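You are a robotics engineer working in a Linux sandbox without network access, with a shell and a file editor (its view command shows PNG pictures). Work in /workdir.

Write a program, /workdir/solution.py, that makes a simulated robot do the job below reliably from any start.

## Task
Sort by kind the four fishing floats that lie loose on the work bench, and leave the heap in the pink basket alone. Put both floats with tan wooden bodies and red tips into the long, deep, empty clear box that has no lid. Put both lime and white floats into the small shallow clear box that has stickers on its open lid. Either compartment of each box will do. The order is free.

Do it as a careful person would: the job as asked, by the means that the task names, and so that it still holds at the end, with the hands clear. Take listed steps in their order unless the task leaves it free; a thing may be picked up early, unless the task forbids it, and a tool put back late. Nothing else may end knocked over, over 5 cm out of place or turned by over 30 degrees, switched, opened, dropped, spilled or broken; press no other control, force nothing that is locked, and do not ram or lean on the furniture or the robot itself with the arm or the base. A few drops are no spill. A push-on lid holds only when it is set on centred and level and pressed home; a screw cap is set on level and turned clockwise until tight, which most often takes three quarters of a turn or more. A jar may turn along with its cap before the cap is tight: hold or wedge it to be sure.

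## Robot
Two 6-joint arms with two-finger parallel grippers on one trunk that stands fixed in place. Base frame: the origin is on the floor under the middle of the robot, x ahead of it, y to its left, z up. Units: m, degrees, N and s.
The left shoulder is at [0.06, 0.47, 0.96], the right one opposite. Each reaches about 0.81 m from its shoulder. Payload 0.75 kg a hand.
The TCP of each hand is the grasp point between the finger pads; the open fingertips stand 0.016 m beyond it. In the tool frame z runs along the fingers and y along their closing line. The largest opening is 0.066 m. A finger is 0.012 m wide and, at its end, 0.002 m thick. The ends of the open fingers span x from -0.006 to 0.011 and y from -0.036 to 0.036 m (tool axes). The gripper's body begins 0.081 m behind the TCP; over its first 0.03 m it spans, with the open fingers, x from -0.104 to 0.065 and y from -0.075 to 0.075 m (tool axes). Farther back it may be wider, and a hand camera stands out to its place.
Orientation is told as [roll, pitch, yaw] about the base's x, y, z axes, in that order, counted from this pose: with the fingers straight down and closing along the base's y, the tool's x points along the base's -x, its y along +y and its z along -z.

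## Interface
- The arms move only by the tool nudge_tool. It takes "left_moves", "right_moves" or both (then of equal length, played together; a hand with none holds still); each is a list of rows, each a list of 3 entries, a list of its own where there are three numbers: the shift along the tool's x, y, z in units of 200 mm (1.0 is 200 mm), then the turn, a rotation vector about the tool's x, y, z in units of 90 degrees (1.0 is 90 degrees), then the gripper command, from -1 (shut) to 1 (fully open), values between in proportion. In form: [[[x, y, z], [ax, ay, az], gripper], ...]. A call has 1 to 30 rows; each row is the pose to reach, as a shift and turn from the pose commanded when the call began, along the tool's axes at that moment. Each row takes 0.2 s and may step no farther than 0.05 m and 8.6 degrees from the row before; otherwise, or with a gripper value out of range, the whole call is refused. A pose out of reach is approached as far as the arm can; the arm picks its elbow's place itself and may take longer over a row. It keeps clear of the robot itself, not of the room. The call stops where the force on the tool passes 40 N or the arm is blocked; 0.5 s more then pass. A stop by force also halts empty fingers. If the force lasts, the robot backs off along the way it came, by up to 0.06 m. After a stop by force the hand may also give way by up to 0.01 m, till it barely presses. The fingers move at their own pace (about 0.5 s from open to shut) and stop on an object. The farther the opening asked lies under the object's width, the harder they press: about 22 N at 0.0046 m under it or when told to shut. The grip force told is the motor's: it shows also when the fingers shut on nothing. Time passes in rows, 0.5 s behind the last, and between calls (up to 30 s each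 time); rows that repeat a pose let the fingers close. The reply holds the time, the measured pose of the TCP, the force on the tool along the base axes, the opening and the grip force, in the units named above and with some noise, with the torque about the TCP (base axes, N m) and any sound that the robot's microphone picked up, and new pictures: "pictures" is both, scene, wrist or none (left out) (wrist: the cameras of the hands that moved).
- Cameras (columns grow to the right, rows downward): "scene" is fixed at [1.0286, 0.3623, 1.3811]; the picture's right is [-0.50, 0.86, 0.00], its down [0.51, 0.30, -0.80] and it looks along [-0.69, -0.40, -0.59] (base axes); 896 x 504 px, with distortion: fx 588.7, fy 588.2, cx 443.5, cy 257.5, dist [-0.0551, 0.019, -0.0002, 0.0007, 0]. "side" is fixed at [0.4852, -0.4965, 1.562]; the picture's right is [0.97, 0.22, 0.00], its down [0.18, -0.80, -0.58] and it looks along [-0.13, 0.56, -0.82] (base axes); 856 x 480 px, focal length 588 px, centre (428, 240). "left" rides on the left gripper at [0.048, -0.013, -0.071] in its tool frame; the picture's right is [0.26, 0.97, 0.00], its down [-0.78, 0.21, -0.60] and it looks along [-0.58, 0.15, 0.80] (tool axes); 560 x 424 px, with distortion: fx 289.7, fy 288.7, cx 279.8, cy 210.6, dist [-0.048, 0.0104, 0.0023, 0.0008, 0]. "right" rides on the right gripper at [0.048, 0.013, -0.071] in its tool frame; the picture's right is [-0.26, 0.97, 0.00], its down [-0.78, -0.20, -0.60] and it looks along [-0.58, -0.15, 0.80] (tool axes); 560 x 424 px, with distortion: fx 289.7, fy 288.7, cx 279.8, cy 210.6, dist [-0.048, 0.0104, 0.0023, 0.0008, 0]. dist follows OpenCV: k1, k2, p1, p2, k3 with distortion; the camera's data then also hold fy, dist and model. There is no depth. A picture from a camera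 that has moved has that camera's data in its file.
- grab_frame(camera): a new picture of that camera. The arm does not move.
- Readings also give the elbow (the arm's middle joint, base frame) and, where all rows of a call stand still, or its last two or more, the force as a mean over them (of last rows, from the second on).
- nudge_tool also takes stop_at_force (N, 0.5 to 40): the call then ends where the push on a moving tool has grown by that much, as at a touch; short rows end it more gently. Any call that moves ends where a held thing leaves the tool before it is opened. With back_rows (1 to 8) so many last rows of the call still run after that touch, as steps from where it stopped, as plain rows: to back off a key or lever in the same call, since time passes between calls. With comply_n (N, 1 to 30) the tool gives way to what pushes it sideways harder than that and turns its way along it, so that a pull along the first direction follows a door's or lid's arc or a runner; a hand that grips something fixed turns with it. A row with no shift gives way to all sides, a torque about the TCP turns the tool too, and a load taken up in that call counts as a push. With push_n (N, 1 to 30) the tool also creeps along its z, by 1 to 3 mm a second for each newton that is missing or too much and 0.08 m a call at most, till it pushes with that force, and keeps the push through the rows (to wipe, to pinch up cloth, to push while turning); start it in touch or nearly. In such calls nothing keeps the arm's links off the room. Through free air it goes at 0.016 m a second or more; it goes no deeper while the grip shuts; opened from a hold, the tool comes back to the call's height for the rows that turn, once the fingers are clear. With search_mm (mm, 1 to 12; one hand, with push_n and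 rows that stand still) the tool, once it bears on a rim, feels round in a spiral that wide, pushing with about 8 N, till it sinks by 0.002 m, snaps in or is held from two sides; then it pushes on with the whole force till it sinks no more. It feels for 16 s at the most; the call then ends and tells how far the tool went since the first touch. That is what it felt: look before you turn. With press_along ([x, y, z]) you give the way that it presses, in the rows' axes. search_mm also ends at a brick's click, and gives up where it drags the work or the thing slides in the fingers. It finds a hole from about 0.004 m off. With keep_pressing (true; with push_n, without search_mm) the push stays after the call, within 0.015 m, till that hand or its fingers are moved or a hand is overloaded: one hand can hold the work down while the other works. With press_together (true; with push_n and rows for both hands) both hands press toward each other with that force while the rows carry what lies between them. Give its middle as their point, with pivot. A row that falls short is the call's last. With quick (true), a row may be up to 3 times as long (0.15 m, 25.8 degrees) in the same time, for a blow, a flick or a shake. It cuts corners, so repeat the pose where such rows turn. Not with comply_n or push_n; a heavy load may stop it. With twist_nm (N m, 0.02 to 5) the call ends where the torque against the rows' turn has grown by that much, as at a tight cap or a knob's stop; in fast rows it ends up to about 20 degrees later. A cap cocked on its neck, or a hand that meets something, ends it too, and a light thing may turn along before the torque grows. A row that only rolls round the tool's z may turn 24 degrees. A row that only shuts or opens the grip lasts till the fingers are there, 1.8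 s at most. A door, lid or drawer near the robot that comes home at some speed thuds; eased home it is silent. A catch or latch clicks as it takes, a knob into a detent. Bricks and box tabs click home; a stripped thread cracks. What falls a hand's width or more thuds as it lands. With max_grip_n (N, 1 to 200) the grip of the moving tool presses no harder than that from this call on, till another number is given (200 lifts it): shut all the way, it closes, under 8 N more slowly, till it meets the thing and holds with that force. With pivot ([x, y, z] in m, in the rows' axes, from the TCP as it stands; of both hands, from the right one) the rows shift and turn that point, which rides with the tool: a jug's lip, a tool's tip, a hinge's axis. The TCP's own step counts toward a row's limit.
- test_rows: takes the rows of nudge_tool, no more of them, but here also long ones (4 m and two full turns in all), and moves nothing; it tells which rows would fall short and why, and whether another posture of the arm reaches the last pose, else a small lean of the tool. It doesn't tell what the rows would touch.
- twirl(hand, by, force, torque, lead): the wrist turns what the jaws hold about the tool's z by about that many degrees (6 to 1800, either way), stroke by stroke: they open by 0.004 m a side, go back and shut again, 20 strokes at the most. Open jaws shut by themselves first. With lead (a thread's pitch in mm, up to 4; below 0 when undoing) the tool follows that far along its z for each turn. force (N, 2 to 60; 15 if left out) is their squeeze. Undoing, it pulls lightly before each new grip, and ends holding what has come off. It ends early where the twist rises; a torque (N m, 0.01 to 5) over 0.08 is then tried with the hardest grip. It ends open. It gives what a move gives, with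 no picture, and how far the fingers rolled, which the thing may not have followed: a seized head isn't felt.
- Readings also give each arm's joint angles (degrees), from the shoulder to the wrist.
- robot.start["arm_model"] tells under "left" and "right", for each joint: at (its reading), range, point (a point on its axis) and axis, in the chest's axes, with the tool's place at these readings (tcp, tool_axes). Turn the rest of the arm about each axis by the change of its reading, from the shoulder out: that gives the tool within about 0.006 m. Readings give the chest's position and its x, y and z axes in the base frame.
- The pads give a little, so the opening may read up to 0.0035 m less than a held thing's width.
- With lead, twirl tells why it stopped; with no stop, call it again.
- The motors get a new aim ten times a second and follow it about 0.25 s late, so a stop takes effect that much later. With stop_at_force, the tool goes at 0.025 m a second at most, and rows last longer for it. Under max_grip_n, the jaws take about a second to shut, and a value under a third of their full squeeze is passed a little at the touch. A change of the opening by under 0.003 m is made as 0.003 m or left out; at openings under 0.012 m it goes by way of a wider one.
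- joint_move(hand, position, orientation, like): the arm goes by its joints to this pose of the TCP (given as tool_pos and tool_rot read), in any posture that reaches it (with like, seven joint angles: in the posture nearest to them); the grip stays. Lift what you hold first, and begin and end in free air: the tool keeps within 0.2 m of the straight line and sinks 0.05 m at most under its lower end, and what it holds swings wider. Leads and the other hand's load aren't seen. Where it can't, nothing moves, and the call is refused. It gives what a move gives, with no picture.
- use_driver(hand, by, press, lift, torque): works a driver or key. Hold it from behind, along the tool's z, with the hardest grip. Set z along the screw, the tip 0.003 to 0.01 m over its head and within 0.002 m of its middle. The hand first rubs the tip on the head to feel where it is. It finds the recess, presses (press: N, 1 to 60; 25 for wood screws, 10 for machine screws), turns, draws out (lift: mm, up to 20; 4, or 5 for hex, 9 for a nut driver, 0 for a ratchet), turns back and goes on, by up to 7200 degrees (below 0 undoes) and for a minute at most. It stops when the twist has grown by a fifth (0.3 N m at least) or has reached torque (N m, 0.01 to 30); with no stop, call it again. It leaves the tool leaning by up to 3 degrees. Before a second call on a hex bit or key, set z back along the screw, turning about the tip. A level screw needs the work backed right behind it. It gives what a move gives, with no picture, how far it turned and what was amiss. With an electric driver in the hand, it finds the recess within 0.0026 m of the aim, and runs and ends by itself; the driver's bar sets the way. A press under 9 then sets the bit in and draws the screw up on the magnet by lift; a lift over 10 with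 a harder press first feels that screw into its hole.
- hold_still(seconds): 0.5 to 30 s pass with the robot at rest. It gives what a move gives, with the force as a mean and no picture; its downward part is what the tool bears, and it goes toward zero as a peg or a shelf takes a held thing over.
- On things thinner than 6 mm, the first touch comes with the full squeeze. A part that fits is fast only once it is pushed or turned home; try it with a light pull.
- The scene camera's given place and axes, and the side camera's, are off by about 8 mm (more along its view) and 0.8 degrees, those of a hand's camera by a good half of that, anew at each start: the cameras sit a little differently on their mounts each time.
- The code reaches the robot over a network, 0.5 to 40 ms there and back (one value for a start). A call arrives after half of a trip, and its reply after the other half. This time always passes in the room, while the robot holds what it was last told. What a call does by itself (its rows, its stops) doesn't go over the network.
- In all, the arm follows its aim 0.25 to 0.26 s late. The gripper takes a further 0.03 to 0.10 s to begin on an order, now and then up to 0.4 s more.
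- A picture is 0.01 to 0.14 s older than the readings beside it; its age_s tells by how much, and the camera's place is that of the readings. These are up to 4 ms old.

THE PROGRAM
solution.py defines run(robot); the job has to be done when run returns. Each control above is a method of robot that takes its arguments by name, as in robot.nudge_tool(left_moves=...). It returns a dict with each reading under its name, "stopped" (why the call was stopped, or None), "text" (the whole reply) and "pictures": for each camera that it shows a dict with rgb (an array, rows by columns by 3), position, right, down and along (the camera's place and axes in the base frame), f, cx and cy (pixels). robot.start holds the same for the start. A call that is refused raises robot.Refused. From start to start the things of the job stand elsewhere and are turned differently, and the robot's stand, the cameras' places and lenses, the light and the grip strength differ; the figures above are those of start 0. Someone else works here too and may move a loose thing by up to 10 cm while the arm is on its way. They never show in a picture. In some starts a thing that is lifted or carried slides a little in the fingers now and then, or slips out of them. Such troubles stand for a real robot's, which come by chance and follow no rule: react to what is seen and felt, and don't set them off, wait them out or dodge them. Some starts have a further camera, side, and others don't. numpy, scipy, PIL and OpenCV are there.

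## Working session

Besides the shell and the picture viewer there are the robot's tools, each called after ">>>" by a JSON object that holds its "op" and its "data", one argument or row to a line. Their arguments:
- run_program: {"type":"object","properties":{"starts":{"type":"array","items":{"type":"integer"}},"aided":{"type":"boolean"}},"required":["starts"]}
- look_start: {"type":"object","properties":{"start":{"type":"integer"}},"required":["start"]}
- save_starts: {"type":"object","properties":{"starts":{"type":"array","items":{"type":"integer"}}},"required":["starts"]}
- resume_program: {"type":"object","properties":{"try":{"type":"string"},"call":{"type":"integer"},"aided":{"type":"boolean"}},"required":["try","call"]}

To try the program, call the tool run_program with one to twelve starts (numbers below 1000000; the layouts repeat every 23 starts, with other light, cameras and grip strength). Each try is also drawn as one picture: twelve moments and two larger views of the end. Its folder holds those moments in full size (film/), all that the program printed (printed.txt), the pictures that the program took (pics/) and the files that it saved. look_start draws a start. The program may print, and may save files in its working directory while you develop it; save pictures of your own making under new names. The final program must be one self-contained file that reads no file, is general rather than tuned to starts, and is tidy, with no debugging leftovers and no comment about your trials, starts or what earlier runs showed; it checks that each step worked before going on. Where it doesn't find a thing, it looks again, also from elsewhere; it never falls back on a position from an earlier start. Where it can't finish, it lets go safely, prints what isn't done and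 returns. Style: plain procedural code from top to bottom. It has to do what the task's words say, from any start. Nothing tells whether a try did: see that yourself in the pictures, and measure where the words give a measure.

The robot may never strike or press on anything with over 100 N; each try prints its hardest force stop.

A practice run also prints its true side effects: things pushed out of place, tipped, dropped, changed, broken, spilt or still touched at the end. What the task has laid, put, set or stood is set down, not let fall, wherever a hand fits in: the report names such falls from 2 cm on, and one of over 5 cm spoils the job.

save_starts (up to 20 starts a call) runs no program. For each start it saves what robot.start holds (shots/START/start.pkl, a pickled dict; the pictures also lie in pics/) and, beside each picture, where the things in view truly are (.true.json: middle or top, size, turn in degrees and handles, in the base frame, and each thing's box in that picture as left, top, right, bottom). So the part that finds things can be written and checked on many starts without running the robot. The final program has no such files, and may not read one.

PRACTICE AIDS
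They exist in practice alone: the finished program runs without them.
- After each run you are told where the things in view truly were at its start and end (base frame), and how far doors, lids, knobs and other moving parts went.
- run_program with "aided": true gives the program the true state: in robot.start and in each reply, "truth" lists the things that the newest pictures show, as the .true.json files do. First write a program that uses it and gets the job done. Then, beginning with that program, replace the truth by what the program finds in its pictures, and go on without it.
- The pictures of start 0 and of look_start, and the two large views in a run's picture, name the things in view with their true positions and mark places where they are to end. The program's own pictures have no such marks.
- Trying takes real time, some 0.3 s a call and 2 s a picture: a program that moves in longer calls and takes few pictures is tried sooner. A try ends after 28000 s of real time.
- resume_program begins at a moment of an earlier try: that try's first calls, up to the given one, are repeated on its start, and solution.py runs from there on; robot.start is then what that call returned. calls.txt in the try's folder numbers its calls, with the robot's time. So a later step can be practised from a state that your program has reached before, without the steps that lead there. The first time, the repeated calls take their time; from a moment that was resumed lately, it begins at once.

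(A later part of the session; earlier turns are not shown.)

```bash
cd /workdir && cat build.sh && wc -l src/*.py && cat src/p1.py
```

```text
#!/bin/bash
# ./build.sh [debug [hidden,cameras] | final]
cd /workdir; cat src/p[0-9].py > sol.py
if [ "$1" = debug ]; then cat sol.py <(sed "s/@HIDE@/$2/" src/debug.py) > solution.py; elif [ "$1" = final ]; then cp sol.py solution.py; fi
   91 src/debug.py
  295 src/p1.py
  494 src/p2.py
  147 src/p3.py
  210 src/p4.py
  314 src/p5.py
 1551 total
"""Sort the four loose fishing floats into their boxes.

The boxes are found by their bright rims, the floats by their colours. The rims and the hands' own
fingertips also calibrate the arms and cameras. Each float is pinched off the bench, carried low and
set down on the floor of its box; every step is checked by sight or by feel.
"""
import cv2
import numpy as np
from scipy.ndimage import gaussian_filter1d, maximum_filter, maximum_filter1d
from scipy.spatial.transform import Rotation

# ------------------------------------------------------------------ the things (metres, radians)

DEG = np.pi / 180
UP = np.array([0.0, 0.0, 1.0])
HANDS = ("left", "right")
BENCH = 0.76                                    # height of the bench top
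WORK_AREA = (0.20, 0.86, -0.48, 0.52)           # x and y limits of the bench within the arms' reach

# A box's x runs along it, with the divider at x = 0; the open lid lies on its +y side.
BOXES = {
    "deep": {"half": np.array([0.108, 0.048]), "height": 0.062, "lid": None},
    "shallow": {"half": np.array([0.063, 0.045]), "height": 0.030, "lid": (0.047, 0.137)},
}
WALL = 0.002
STICKERS = np.array([[0.0294, 0.094, 0.024], [-0.038, 0.0675, 0.024], [0.040, 0.065, 0.024]])

# Floats, in mm from the thickest place toward the antenna: radii, and the upper ends of the colours.
FLOATS = {
    "wooden": {
        "box": "deep",
        "at": [-27, -25, -20, -15, -10, -5, 0, 4, 7, 10, 12, 13.5, 27],
        "radius": [0.5, 2.4, 3.8, 4.7, 5.4, 5.9, 6.1, 6.1, 5.7, 4.5, 2.5, 1.2, 1.3],
        "bands": [(-1.5, "tan"), (4.5, "yellow"), (13.5, "red"), (18, "yellow"), (27, "red")],
    },
    "lime": {
        "box": "shallow",
        "at": [-21.5, -20, -16, -11, -6, 0, 6, 11, 14, 15.5, 29.5],
        "radius": [0.5, 2.2, 4.2, 5.6, 6.4, 6.7, 6.1, 4.6, 2.8, 1.3, 1.4],
        "bands": [(-10.3, "white"), (15.5, "lime"), (18, "white"), (23, "lime"), (29.5, "red")],
    },
}
CHROMA = {"tan": (60, 45), "yellow": (140, 15), "red": (20, 165), "lime": (165, -18), "white": (0, 0)}  # G-B, R-G
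FLOAT_RADIUS = 0.0064
FLOATS_OF_A_KIND = 2

# ------------------------------------------------------------------ the robot

JOINTS = [0, 1, 3, 4, 5, 6]                     # the readings that belong to real joints
FINGERS_DOWN = np.diag([-1.0, 1.0, -1.0])
FULL_OPENING = 0.066
WRIST_TO_TCP = 0.2
WRIST_REACH = 0.594                             # farthest the wrist is sent from the shoulder
PAD = np.array([0.004, 0.0, 0.011])             # where a float is pinched, in the tool frame
# Cross-sections of a finger: tool z, least and greatest x, inner and outer y beyond half the opening.
FINGER = np.array([
    [0.016, -0.001, 0.009, -0.001, 0.002],
    [0.003, -0.006, 0.012, 0.000, 0.008],
    [-0.017, -0.012, 0.017, 0.002, 0.017],
    [-0.037, -0.021, 0.024, 0.004, 0.026],
    [-0.052, -0.028, 0.029, 0.005, 0.028],
    [-0.081, -0.022, 0.022, 0.006, 0.028],
])
# Bars across the gripper's underside, as tool x, z and half length: rail, hand camera, second housing.
BODY_BARS = [(-0.022, -0.081, 0.076), (0.0, -0.081, 0.076), (0.022, -0.081, 0.076),
             (0.031, -0.077, 0.016), (0.039, -0.074, 0.024), (0.047, -0.069, 0.024), (0.055, -0.065, 0.024),
             (0.065, -0.076, 0.024), (-0.04, -0.11, 0.02), (-0.055, -0.092, 0.026), (-0.073, -0.092, 0.026),
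             (-0.091, -0.092, 0.026), (-0.11, -0.092, 0.026)]
BODY = np.array([(x, y, z) for x, z, half in BODY_BARS for y in np.linspace(-half, half, 2 + int(half / 0.008))])
# The slab that the arms stand on.
STAND = np.array([[-0.3, -0.7, 0.0], [0.2, 0.7, 0.835]])
# A finger's outline in its hand's camera: far root, far tip, near tip, near root.
FINGER_OUTLINE = np.array([[-14.0, 2.5, -26.4], [0.1, -1.3, 13.8], [9.5, -0.8, 15.1], [16.1, 12.3, -16.5]]) / 1000

# How far the command must lead each joint to keep it turning backward and forward, until measured.
FRICTION = np.array([[-0.18, -2.5, -0.8, -0.15, -0.4, -0.25], [0.18, -0.4, 0.2, 0.15, 0.4, 0.25]]) * DEG
GRIP_FORCE = 14
LETTING_GO = 0.021                              # the opening at which a float is let go
HANDOVER_COST = 7                               # in the planner's units, as is the next
TOO_AWKWARD = 30
TRAVEL_HEIGHT = BENCH + 0.11                    # of the TCP, clear of both boxes
PARKING = {"left": np.array([0.33, 0.42, 1.0]), "right": np.array([0.31, -0.40, 1.0])}
# Places on the bench that each hand looks at when something is missing.
LOOKOUTS = {"left": [(0.58, 0.16), (0.40, 0.10), (0.50, 0.33), (0.70, 0.30)],
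            "right": [(0.50, -0.12), (0.34, -0.04), (0.42, -0.28), (0.64, -0.20)]}
ROUNDS = 18                                     # of looking for a float and moving it

# ------------------------------------------------------------------ the unknowns and how well they are known

MOUNT_SPREAD = np.r_[[0.0035] * 3, [0.5 * DEG] * 3]     # a hand camera's shift and turn
# An arm's joint offsets, the shift of its foot, and its camera's mount.
ARM_SPREAD = np.r_[[0.9 * DEG] * 3, [3.5 * DEG] * 3, 0.01, 0.01, 0.006, MOUNT_SPREAD]
CAMERA_SPREAD = np.r_[[0.007] * 3, [0.7 * DEG] * 3]
BOX_SPREAD = np.array([0.05, 0.05, 20 * DEG])
PLAY_SPREAD = np.r_[[0.0008] * 3, [0.2 * DEG] * 3]      # what a hand's pose is off by in a single picture
SPREADS = {"left": ARM_SPREAD, "right": ARM_SPREAD, "scene": CAMERA_SPREAD, "side": CAMERA_SPREAD,
           "deep": BOX_SPREAD, "shallow": BOX_SPREAD, "play": PLAY_SPREAD}


class Setback(Exception):
    """A step that didn't work out; the job goes on from a fresh look."""


def new_world(start):
    """All that the program knows: estimates with their covariance, the readings and the commands."""
    ends = np.cumsum([len(s) for s in SPREADS.values()])
    spread = np.concatenate(list(SPREADS.values()))
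    return {
        "slot": {name: np.arange(end - len(s), end) for (name, s), end in zip(SPREADS.items(), ends)},
        "x": np.zeros(len(spread)),
        "cov": np.diag(spread ** 2),
        "found": set(),
        "calibrated": set(),
        "floats": [],
        "phantoms": [],
        "model": start["arm_model"],
        "chest": np.array(start["chest position"]),
        "fixed": [name for name in ("scene", "side") if name in start["pictures"]],
        "reading": start,
        "arm": {},
        "rng": np.random.default_rng(1),
    }


def forget(world, name, value):
    """Give an unknown a new value and take it as no better known than at first."""
    slot = world["slot"][name]
    world["x"][slot] = value
    world["cov"][slot, :] = world["cov"][:, slot] = 0
    world["cov"][slot, slot] = SPREADS[name] ** 2


def slopes(function, x, slots):
    """The derivatives of function(x) by the unknowns in slots."""
    base = function(x)
    columns = []
    for i in slots:
        shifted = x.copy()
        shifted[i] += 1e-5
        columns.append((function(shifted) - base) / 1e-5)
    return base, np.stack(columns, 1)


def absorb(world, misfit, names):
    """Robust, iterated Kalman update; misfit(x) gives measurement errors in units of their noise."""
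    slots = np.concatenate([world["slot"][name] for name in names])
    before, cov = world["x"], world["cov"]
    x = before.copy()
    for turn in range(4):
        error, jacobian = slopes(misfit, x, slots)
        noise = 1 + error ** 2 if turn else np.ones(len(error))
        cross = cov[:, slots] @ jacobian.T
        gain = np.linalg.solve(jacobian @ cross[slots] + np.diag(noise), cross.T).T
        x = before + gain @ (jacobian @ (x - before)[slots] - error)
    cov = cov - gain @ cross.T
    world["x"], world["cov"] = x, (cov + cov.T) / 2


# ------------------------------------------------------------------ geometry and kinematics

def turn_by(vector):
    return cv2.Rodrigues(np.asarray(vector, float))[0]


def turn_of(matrix):
    return Rotation.from_matrix(matrix).as_rotvec()


def wrap(angle):
    return (angle + np.pi) % (2 * np.pi) - np.pi


def unit(v):
    return v / (np.linalg.norm(v, axis=-1, keepdims=True) + 1e-12)


def level(yaw):
    """The level direction with this heading."""
    return np.stack([np.cos(yaw), np.sin(yaw), np.zeros_like(yaw)], -1)


def heading(v):
    return np.arctan2(v[..., 1], v[..., 0])


def tool_axes(yaw, roll=0.0, pitch=0.0):
    """Fingers down, then turned; roll is the slope of the closing line, pitch the lean about it."""
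    angles = np.stack(np.broadcast_arrays(yaw, roll, pitch), -1)
    return Rotation.from_euler("ZXY", angles).as_matrix() @ FINGERS_DOWN


def arm_errors(world, hand, x=None):
    """An arm's joint offsets and the shift of its foot."""
    errors = (world["x"] if x is None else x)[world["slot"][hand]]
    return errors[:6], errors[6:9]


def shoulder(world, hand):
    return world["chest"] + world["model"][hand]["point"][1] + arm_errors(world, hand)[1]


def forward(world, hand, q):
    """The TCP, the tool's axes and the Jacobian, as the robot reckons them from motor angles q."""
    model = world["model"][hand]
    axes, shift = np.eye(3), world["chest"]
    points, lines = [], []
    for i, angle in zip(JOINTS, q):
        point, line = np.array(model["point"][i]), unit(np.array(model["axis"][i]))
        points.append(axes @ point + shift)
        lines.append(axes @ line)
        axes = axes @ turn_by(line * (angle - model["at"][i] * DEG))
        shift = points[-1] - axes @ point
    tcp = axes @ model["tcp"] + shift
    u, _, v = np.linalg.svd(np.array(model["tool_axes"]).T)
    return tcp, axes @ u @ v, np.vstack([np.cross(lines, tcp - np.array(points)).T, np.transpose(lines)])


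def inverse(world, hand, tcp, axes, seed):
    """The motor angles near seed at which the robot reckons this pose, or comes closest to it."""
    q = np.array(seed, float)
    for _ in range(40):
        at, turned, jacobian = forward(world, hand, q)
        error = np.r_[tcp - at, turn_of(axes @ turned.T)]
        if np.abs(error).max() < 2e-5:
            break
        step = np.linalg.solve(jacobian.T @ jacobian + 1e-5 * np.eye(6), jacobian.T @ error)
        q += step / max(1.0, np.abs(step).max() / 0.3)
        q[2] = max(q[2], 20 * DEG)
    return q


def spin_of(world, hand, tcp, axes):
    """How far the tool is turned about the vertical from the arm's plane."""
    outward = heading(tcp - axes[..., 2] * WRIST_TO_TCP - shoulder(world, hand))
    own = np.arctan2(-axes[..., 1, 0] - axes[..., 0, 1], axes[..., 1, 1] - axes[..., 0, 0])
    return wrap(own - outward)


def pose_at(world, hand, q, x=None):
    """The true pose of the tool at motor angles q."""
    offsets, shift = arm_errors(world, hand, x)
    tcp, axes, _ = forward(world, hand, q + offsets)
    return tcp + shift, axes


def posture(world, hand, tcp, axes):
    """The motor angles for a true pose, with the elbow up and the wrist within its range."""
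    side = 1 if hand == "right" else -1
    outward = heading(tcp - shoulder(world, hand))
    seed = [side * outward, 35 * DEG, 65 * DEG, 0, 65 * DEG, -side * spin_of(world, hand, tcp, axes)]
    offsets, shift = arm_errors(world, hand)
    return inverse(world, hand, tcp - shift, axes, seed) - offsets


def wrist_distance(world, hand, tcp, axes):
    return np.linalg.norm(tcp - axes[..., 2] * WRIST_TO_TCP - shoulder(world, hand), axis=-1)


def read_pose(reading, hand):
    turned = Rotation.from_euler("xyz", reading[hand + "_tool_rot"], degrees=True).as_matrix()
    return np.array(reading[hand + "_tool_pos"]), turned @ FINGERS_DOWN


def read_joints(world, hand):
    """The motors' angles; the pose reading gives them more finely than the joint reading does."""
    rough = np.array(world["reading"][hand + "_joint angles"])[JOINTS] * DEG
    return inverse(world, hand, *read_pose(world["reading"], hand), rough)


def true_pose(world, hand):
    return pose_at(world, hand, read_joints(world, hand))


def finger_points(opening, z):
    """Points round both fingers' cross-sections at these tool z, as (finger, point, xyz)."""
    z = np.asarray(z, float)
    x0, x1, y0, y1 = (np.interp(-z, -FINGER[:, 0], FINGER[:, k]) for k in range(1, 5))
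    one = np.concatenate([np.stack([x, y + opening / 2, z], 1) for x in (x0, (x0 + x1) / 2, x1) for y in (y0, y1)])
    return np.stack([one, one * [1, -1, 1]])


def box_pose(world, box, x=None):
    """The middle of a box's foot and its axes."""
    px, py, yaw = (world["x"] if x is None else x)[world["slot"][box]]
    return np.array([px, py, BENCH]), turn_by(UP * yaw)


def box_holding(world, point):
    """The box that a point lies in or over, if any."""
    for box in sorted(world["found"]):
        origin, axes = box_pose(world, box)
        if (np.abs((point - origin) @ axes)[:2] < BOXES[box]["half"]).all():
            return box
    return None
```

```bash
cd /workdir && cat src/p3.py && cat src/debug.py
```

```text
# ------------------------------------------------------------------ moving the arms

def take_over(robot, world, hand):
    """Command the pose that the arm rests in, since all rows count from the commanded pose."""
    arm = world["arm"].setdefault(hand, {"friction": FRICTION.copy(), "opening": FULL_OPENING, "held": None})
    rest = read_joints(world, hand)
    tcp, axes, _ = forward(world, hand, rest + arm["friction"].mean(0))
    angles = Rotation.from_matrix(axes @ FINGERS_DOWN).as_euler("xyz", degrees=True)
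    try:
        world["reading"] = robot.joint_move(hand=hand, position=tcp.tolist(), orientation=angles.tolist(),
                                            like=list(world["reading"][hand + "_joint angles"]))
        arm["command"] = rest + arm["friction"].mean(0)
    except robot.Refused:
        arm["command"] = rest


def send(robot, world, hand, commands, **options):
    """Play a series of commanded motor angles as rows."""
    arm = world["arm"][hand]
    grip = 2 * arm["opening"] / FULL_OPENING - 1
    for first in range(0, len(commands), 24):
        chunk = commands[first:first + 24]
        tcp, axes, _ = forward(world, hand, arm["command"])
        poses = [forward(world, hand, q) for q in chunk]
        rows = [[((at - tcp) @ axes / 0.2).tolist(), (turn_of(axes.T @ turned) / (90 * DEG)).tolist(), float(grip)]
                for at, turned, _ in poses]
        world["reading"] = reply = robot.nudge_tool(**{hand + "_moves": rows}, **options)
        arm["command"] = chunk[-1]
        if reply["stopped"]:
            take_over(robot, world, hand)
            raise Setback(reply["stopped"])


def drive(robot, world, hand, aims, free=True):
    """Lead the motors through the aims against their friction, which is measured anew in free air."""
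    arm = world["arm"][hand]
    place = read_joints(world, hand)
    lead, way, run = arm["command"] - place, np.zeros(6), np.zeros(6)
    commands = [arm["command"]]
    for aim in aims:
        step = np.where(np.abs(aim - place) > 0.04 * DEG, aim - place, 0)
        run = np.where(step * way < 0, 0, run) + np.abs(step)
        way = np.where(step != 0, np.sign(step), way)
        lead = np.where(way == 0, lead, np.where(way > 0, arm["friction"][1], arm["friction"][0]))
        place = place + step
        (a, a_axes, _), (b, b_axes, _) = forward(world, hand, commands[-1]), forward(world, hand, place + lead)
        rows = 1 + int(max(np.linalg.norm(b - a) / 0.04, np.linalg.norm(turn_of(a_axes.T @ b_axes)) / (7.2 * DEG)))
        commands += list(np.linspace(commands[-1], place + lead, rows + 1)[1:])
    send(robot, world, hand, commands[1:] + commands[-1:])
    if free:
        lag = arm["command"] - read_joints(world, hand)
        for joint in np.flatnonzero(run > np.abs(lag - lead) + 0.03 * DEG):
            side = int(way[joint] > 0)
            arm["friction"][side, joint] = np.clip(lag[joint], *(FRICTION[side, joint] + np.array([-1.2, 1.2]) * DEG))


def relax(robot, world, hand):
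    """Rest the arm where it is, so that it presses on nothing."""
    arm = world["arm"][hand]
    rest = read_joints(world, hand) + arm["friction"].mean(0)
    send(robot, world, hand, list(np.linspace(arm["command"], rest, 4)[1:]))


def set_fingers(robot, world, hand, opening):
    world["arm"][hand]["opening"] = opening
    send(robot, world, hand, [world["arm"][hand]["command"]] * 3, max_grip_n=GRIP_FORCE)


def is_holding(world, hand):
    return world["arm"][hand]["opening"] == 0 and 0.003 < world["reading"][hand + "_width"] < 0.018


def line(world, hand, start, end):
    """Poses from start to end, easing in and out, with the wrist on a straight course over the bench."""
    q0, q1 = posture(world, hand, *start), posture(world, hand, *end)
    pace = 0.014 if min(start[0][2], end[0][2]) < TRAVEL_HEIGHT - 0.01 else 0.028
    count = 2 + int(1.3 * max(np.linalg.norm(end[0] - start[0]) / pace, np.abs(q1 - q0).max() / (6 * DEG)))
    even = np.arange(1, count + 1) / count
    poses = []
    for share in 0.4 * even + 0.6 * even ** 2 * (3 - 2 * even):
        axes = pose_at(world, hand, q0 + share * (q1 - q0))[1]
        swing = (axes[:, 2] - (1 - share) * start[1][:, 2] - share * end[1][:, 2]) * [WRIST_TO_TCP, WRIST_TO_TCP, 0]
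        poses.append((start[0] + share * (end[0] - start[0]) + swing, axes))
    return poses


def lean_to_reach(world, hand, pose, pivot, reach):
    """A pose, leaned outward about a pivot as far as it takes to bring the wrist within reach."""
    step = turn_by(unit(np.cross(pivot - shoulder(world, hand), UP)) * DEG)
    tcp, axes = pose
    for _ in range(55):
        if wrist_distance(world, hand, tcp, axes) <= reach:
            break
        tcp, axes = pivot + step @ (tcp - pivot), step @ axes
    return tcp, axes


def raised(world, hand, pose, height):
    """The pose straight above the given one, unless that is at this height already."""
    tcp = np.r_[pose[0][:2], max(pose[0][2], height)]
    return lean_to_reach(world, hand, (tcp, pose[1]), tcp, WRIST_REACH + 0.003)


def follow(robot, world, hand, corners):
    """Move through these poses, from where the hand is."""
    corners = [true_pose(world, hand)] + corners
    poses = [pose for a, b in zip(corners, corners[1:]) for pose in line(world, hand, a, b)]
    drive(robot, world, hand, [posture(world, hand, *pose) for pose in poses])


def travel(robot, world, hand, goal, height=TRAVEL_HEIGHT):
    """Go up to a safe height, across, and down to the goal."""
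    here = true_pose(world, hand)
    corners = [raised(world, hand, here, height)] if here[0][2] < height - 0.005 else []
    corners += [raised(world, hand, goal, height)] if goal[0][2] < height - 0.005 else []
    follow(robot, world, hand, corners + [goal])


def settle(robot, world, hand, goal):
    """Take out what the friction has left of a move."""
    for _ in range(3):
        miss = goal[0] - true_pose(world, hand)[0]
        if np.linalg.norm(miss[:2]) < 0.001 and abs(miss[2]) < 0.002:
            break
        drive(robot, world, hand, [posture(world, hand, *goal)] * 2)


def lower(robot, world, hand, goal):
    """Go straight down to a pose in short steps; gives how far above it something stopped the hand."""
    tcp, axes = goal
    left = true_pose(world, hand)[0][2] - tcp[2]
    while left > 0.0005:
        step = min(left, np.clip(0.5 * left, 0.005, 0.012))
        aims = [posture(world, hand, tcp + UP * (left - share * step), axes) for share in (0.5, 1)]
        left -= step
        drive(robot, world, hand, aims, free=False)
        short = true_pose(world, hand)[0][2] - tcp[2]
        if short - left > 0.0045:
            return short
    return true_pose(world, hand)[0][2] - tcp[2]


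def park(robot, world, hand):
    goal = PARKING[hand], tool_axes(heading(PARKING[hand] - shoulder(world, hand)))
    if np.linalg.norm(true_pose(world, hand)[0] - goal[0]) > 0.06:
        travel(robot, world, hand, goal)


# ================================================================== DEBUG ONLY
import pickle as _pk, time as _tm, traceback as _tb
_HIDE = "@HIDE@".split(",")
_LOG, _TXT = [], []
_G = {}
def _say(*a):
    _TXT.append("[%3d %5.1f] " % (_G.get("n", 0), _G.get("t", 0)) + " ".join(str(x) for x in a))
_print = print
def print(*a):
    _say("PRINT", *a); _print("[%d]" % _G.get("n", 0), *a)
def _slim(r):
    d = {k: v for k, v in r.items() if k not in ("pictures",)}
    d["pictures"] = {k: dict(p, rgb=cv2.imencode(".jpg", p["rgb"], [1, 97, cv2.IMWRITE_JPEG_SAMPLING_FACTOR, cv2.IMWRITE_JPEG_SAMPLING_FACTOR_444])[1]) for k, p in (r.get("pictures") or {}).items()}
    return d
class _Robot:
    def __init__(s, r):
        s.r = r; s.Refused = r.Refused
        s.start = dict(r.start, pictures={k: v for k, v in r.start["pictures"].items() if k not in _HIDE})
        _LOG.append(("start", None, _slim(r.start), None)); s.truth(r.start)
    def truth(s, r):
        for t in r.get("truth") or []:
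            if "float" in t["name"] or t["name"].endswith("box"):
                key = (t["name"], tuple(t["centre"]))
                if key not in _G.setdefault("tr", set()):
                    _G["tr"].add(key); _say("   TRUTH", t["name"], t["centre"], t["yaw"], t["tilt"])
    def __getattr__(s, name):
        def call(**kw):
            try:
                r = getattr(s.r, name)(**kw)
            except s.r.Refused as e:
                _say("REFUSED", name, e); raise
            _G["n"] = _G.get("n", 0) + 1; _G["t"] = r.get("t", _G.get("t", 0))
            w = _G.get("w")
            _LOG.append((name, kw, _slim(r), w and dict(x=w["x"].copy(), cov=w["cov"].astype(np.float64) if name == "grab_frame" else None, found=set(w["found"]), calibrated=set(w["calibrated"]), held={h: a["held"] for h, a in w["arm"].items()})))
            if r.get("stopped"): _say("STOPPED", r["stopped"])
            for line in r["text"].split("\n"):
                if "sound" in line or "heard" in line: _say("SOUND", line)
            s.truth(r)
            return r
        return call
def _mm(v): return np.round(np.asarray(v) * 1000, 1)
def _wrap(name, show):
    f = globals()[name]
    def g(*a, **k):
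        t0 = _tm.process_time()
        r = f(*a, **k)
        s = show(r, *a, **k)
        if s is not None: _say(name, s, "(%.1fs)" % (_tm.process_time() - t0))
        return r
    globals()[name] = g
def _nw(r, *a): _G["w"] = r
_wrap("new_world", _nw)
def _fl(f): return f and "%s %s %.0f L%.2f S%.1f" % (f["kind"], _mm(f["centre"]), f["yaw"] / DEG, f["likeness"], f["strength"])
def _drive(r, robot, w, h, aims, free=True):
    e = true_pose(w, h)[0] - pose_at(w, h, aims[-1])[0]
    return "%s n%d at %s err %s dq %s F %s w %.4f" % (h, len(aims), _mm(true_pose(w, h)[0]).round(), _mm(e), np.round((read_joints(w, h) - aims[-1]) / DEG, 1), w["reading"][h + "_contact_force"], w["reading"][h + "_width"])
_wrap("drive", _drive)
_wrap("set_fingers", lambda r, robot, w, h, o: "%s %.3f -> %.4f %.1fN z %.1f" % (h, o, w["reading"][h + "_width"], w["reading"][h + "_grasp_force"], true_pose(w, h)[0][2] * 1000))
_wrap("lower", lambda r, *a: "short %.1f" % (r * 1000))
_wrap("see_floats", lambda r, w, s, a: s["name"] + " " + " | ".join(_fl(f) for f in r))
_wrap("see_held_float", lambda r, w, s, h: "%s -> %s" % ((_mm(h["centre"]), h["axis"].round(2)), r and (_mm(r["centre"]), r["axis"].round(2), round(r["likeness"], 2))))
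_wrap("match_known_box", lambda r, w, s, b: "%s %s %d/%d x%d %.2f" % (s["name"], b, r["count"], r["expected"], r["crossed"], r["score"]))
_wrap("search_box", lambda r, w, s, b, a: "%s %s %d/%d %.2f %s" % (s["name"], b, r["count"], r["expected"], r["score"], np.round(r.get("pose", np.zeros(3)) / [.001, .001, DEG])))
def _ab(r, w, s, b, t):
    return "%s%s %s play %s" % (b, " NEW" if "pose" in t else "", np.round(w["x"][w["slot"][b]] / [.001, .001, DEG], 1), np.round(w["x"][w["slot"]["play"]] / np.r_[[.001] * 3, [DEG] * 3], 1))
_wrap("absorb_box", _ab)
def _arm(w, h): return np.round(w["x"][w["slot"][h]] / np.r_[[DEG] * 6, [.001] * 6, [DEG] * 3], 1)
_wrap("calibrate", lambda r, robot, w, h: "%s %s" % (h, _arm(w, h)))
_wrap("calibrate_mount", lambda r, w, s: "%s %s" % (r, _arm(w, s[0]["name"])[9:]))
def _gs(g): return "%s g %.1f %s" % (g["hand"], g["cost"], np.round(g["choice"] / [DEG, DEG, DEG, .001]))
def _rs(r): return "r %.1f %s %s fall %.0f" % (r["cost"], r["box"] or r["spot"].round(3), np.round(r["choice"] / [DEG, DEG, DEG, .001, .001, .001]), r["fall"] * 1000)
_wrap("plan_transfer", lambda r, *a: _gs(r[0]) + " " + _rs(r[1]))
_wrap("plan_grasp", lambda r, w, h, t, f, near=None: None if near is None else _gs(r))
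_wrap("plan_release", lambda r, w, h, held, b, spot=None, near=None: None if near is None else _rs(r))
_wrap("carry_height", lambda r, *a: "%.3f" % r)
_run = run
def run(robot):
    np.set_printoptions(suppress=True, linewidth=200)
    try:
        _run(_Robot(robot))
    except BaseException:
        _say(_tb.format_exc()); _print(_tb.format_exc()[-700:])
    finally:
        w = _G.get("w")
        if w:
            for h in w["arm"]: _say(h, _arm(w, h), np.round(w["arm"][h]["friction"] / DEG, 2).tolist())
        _say("cpu %.0f" % _tm.process_time())
        open("trace.txt", "w").write("\n".join(_TXT) + "\n")
        _pk.dump(_LOG, open("log.pkl", "wb"))
```

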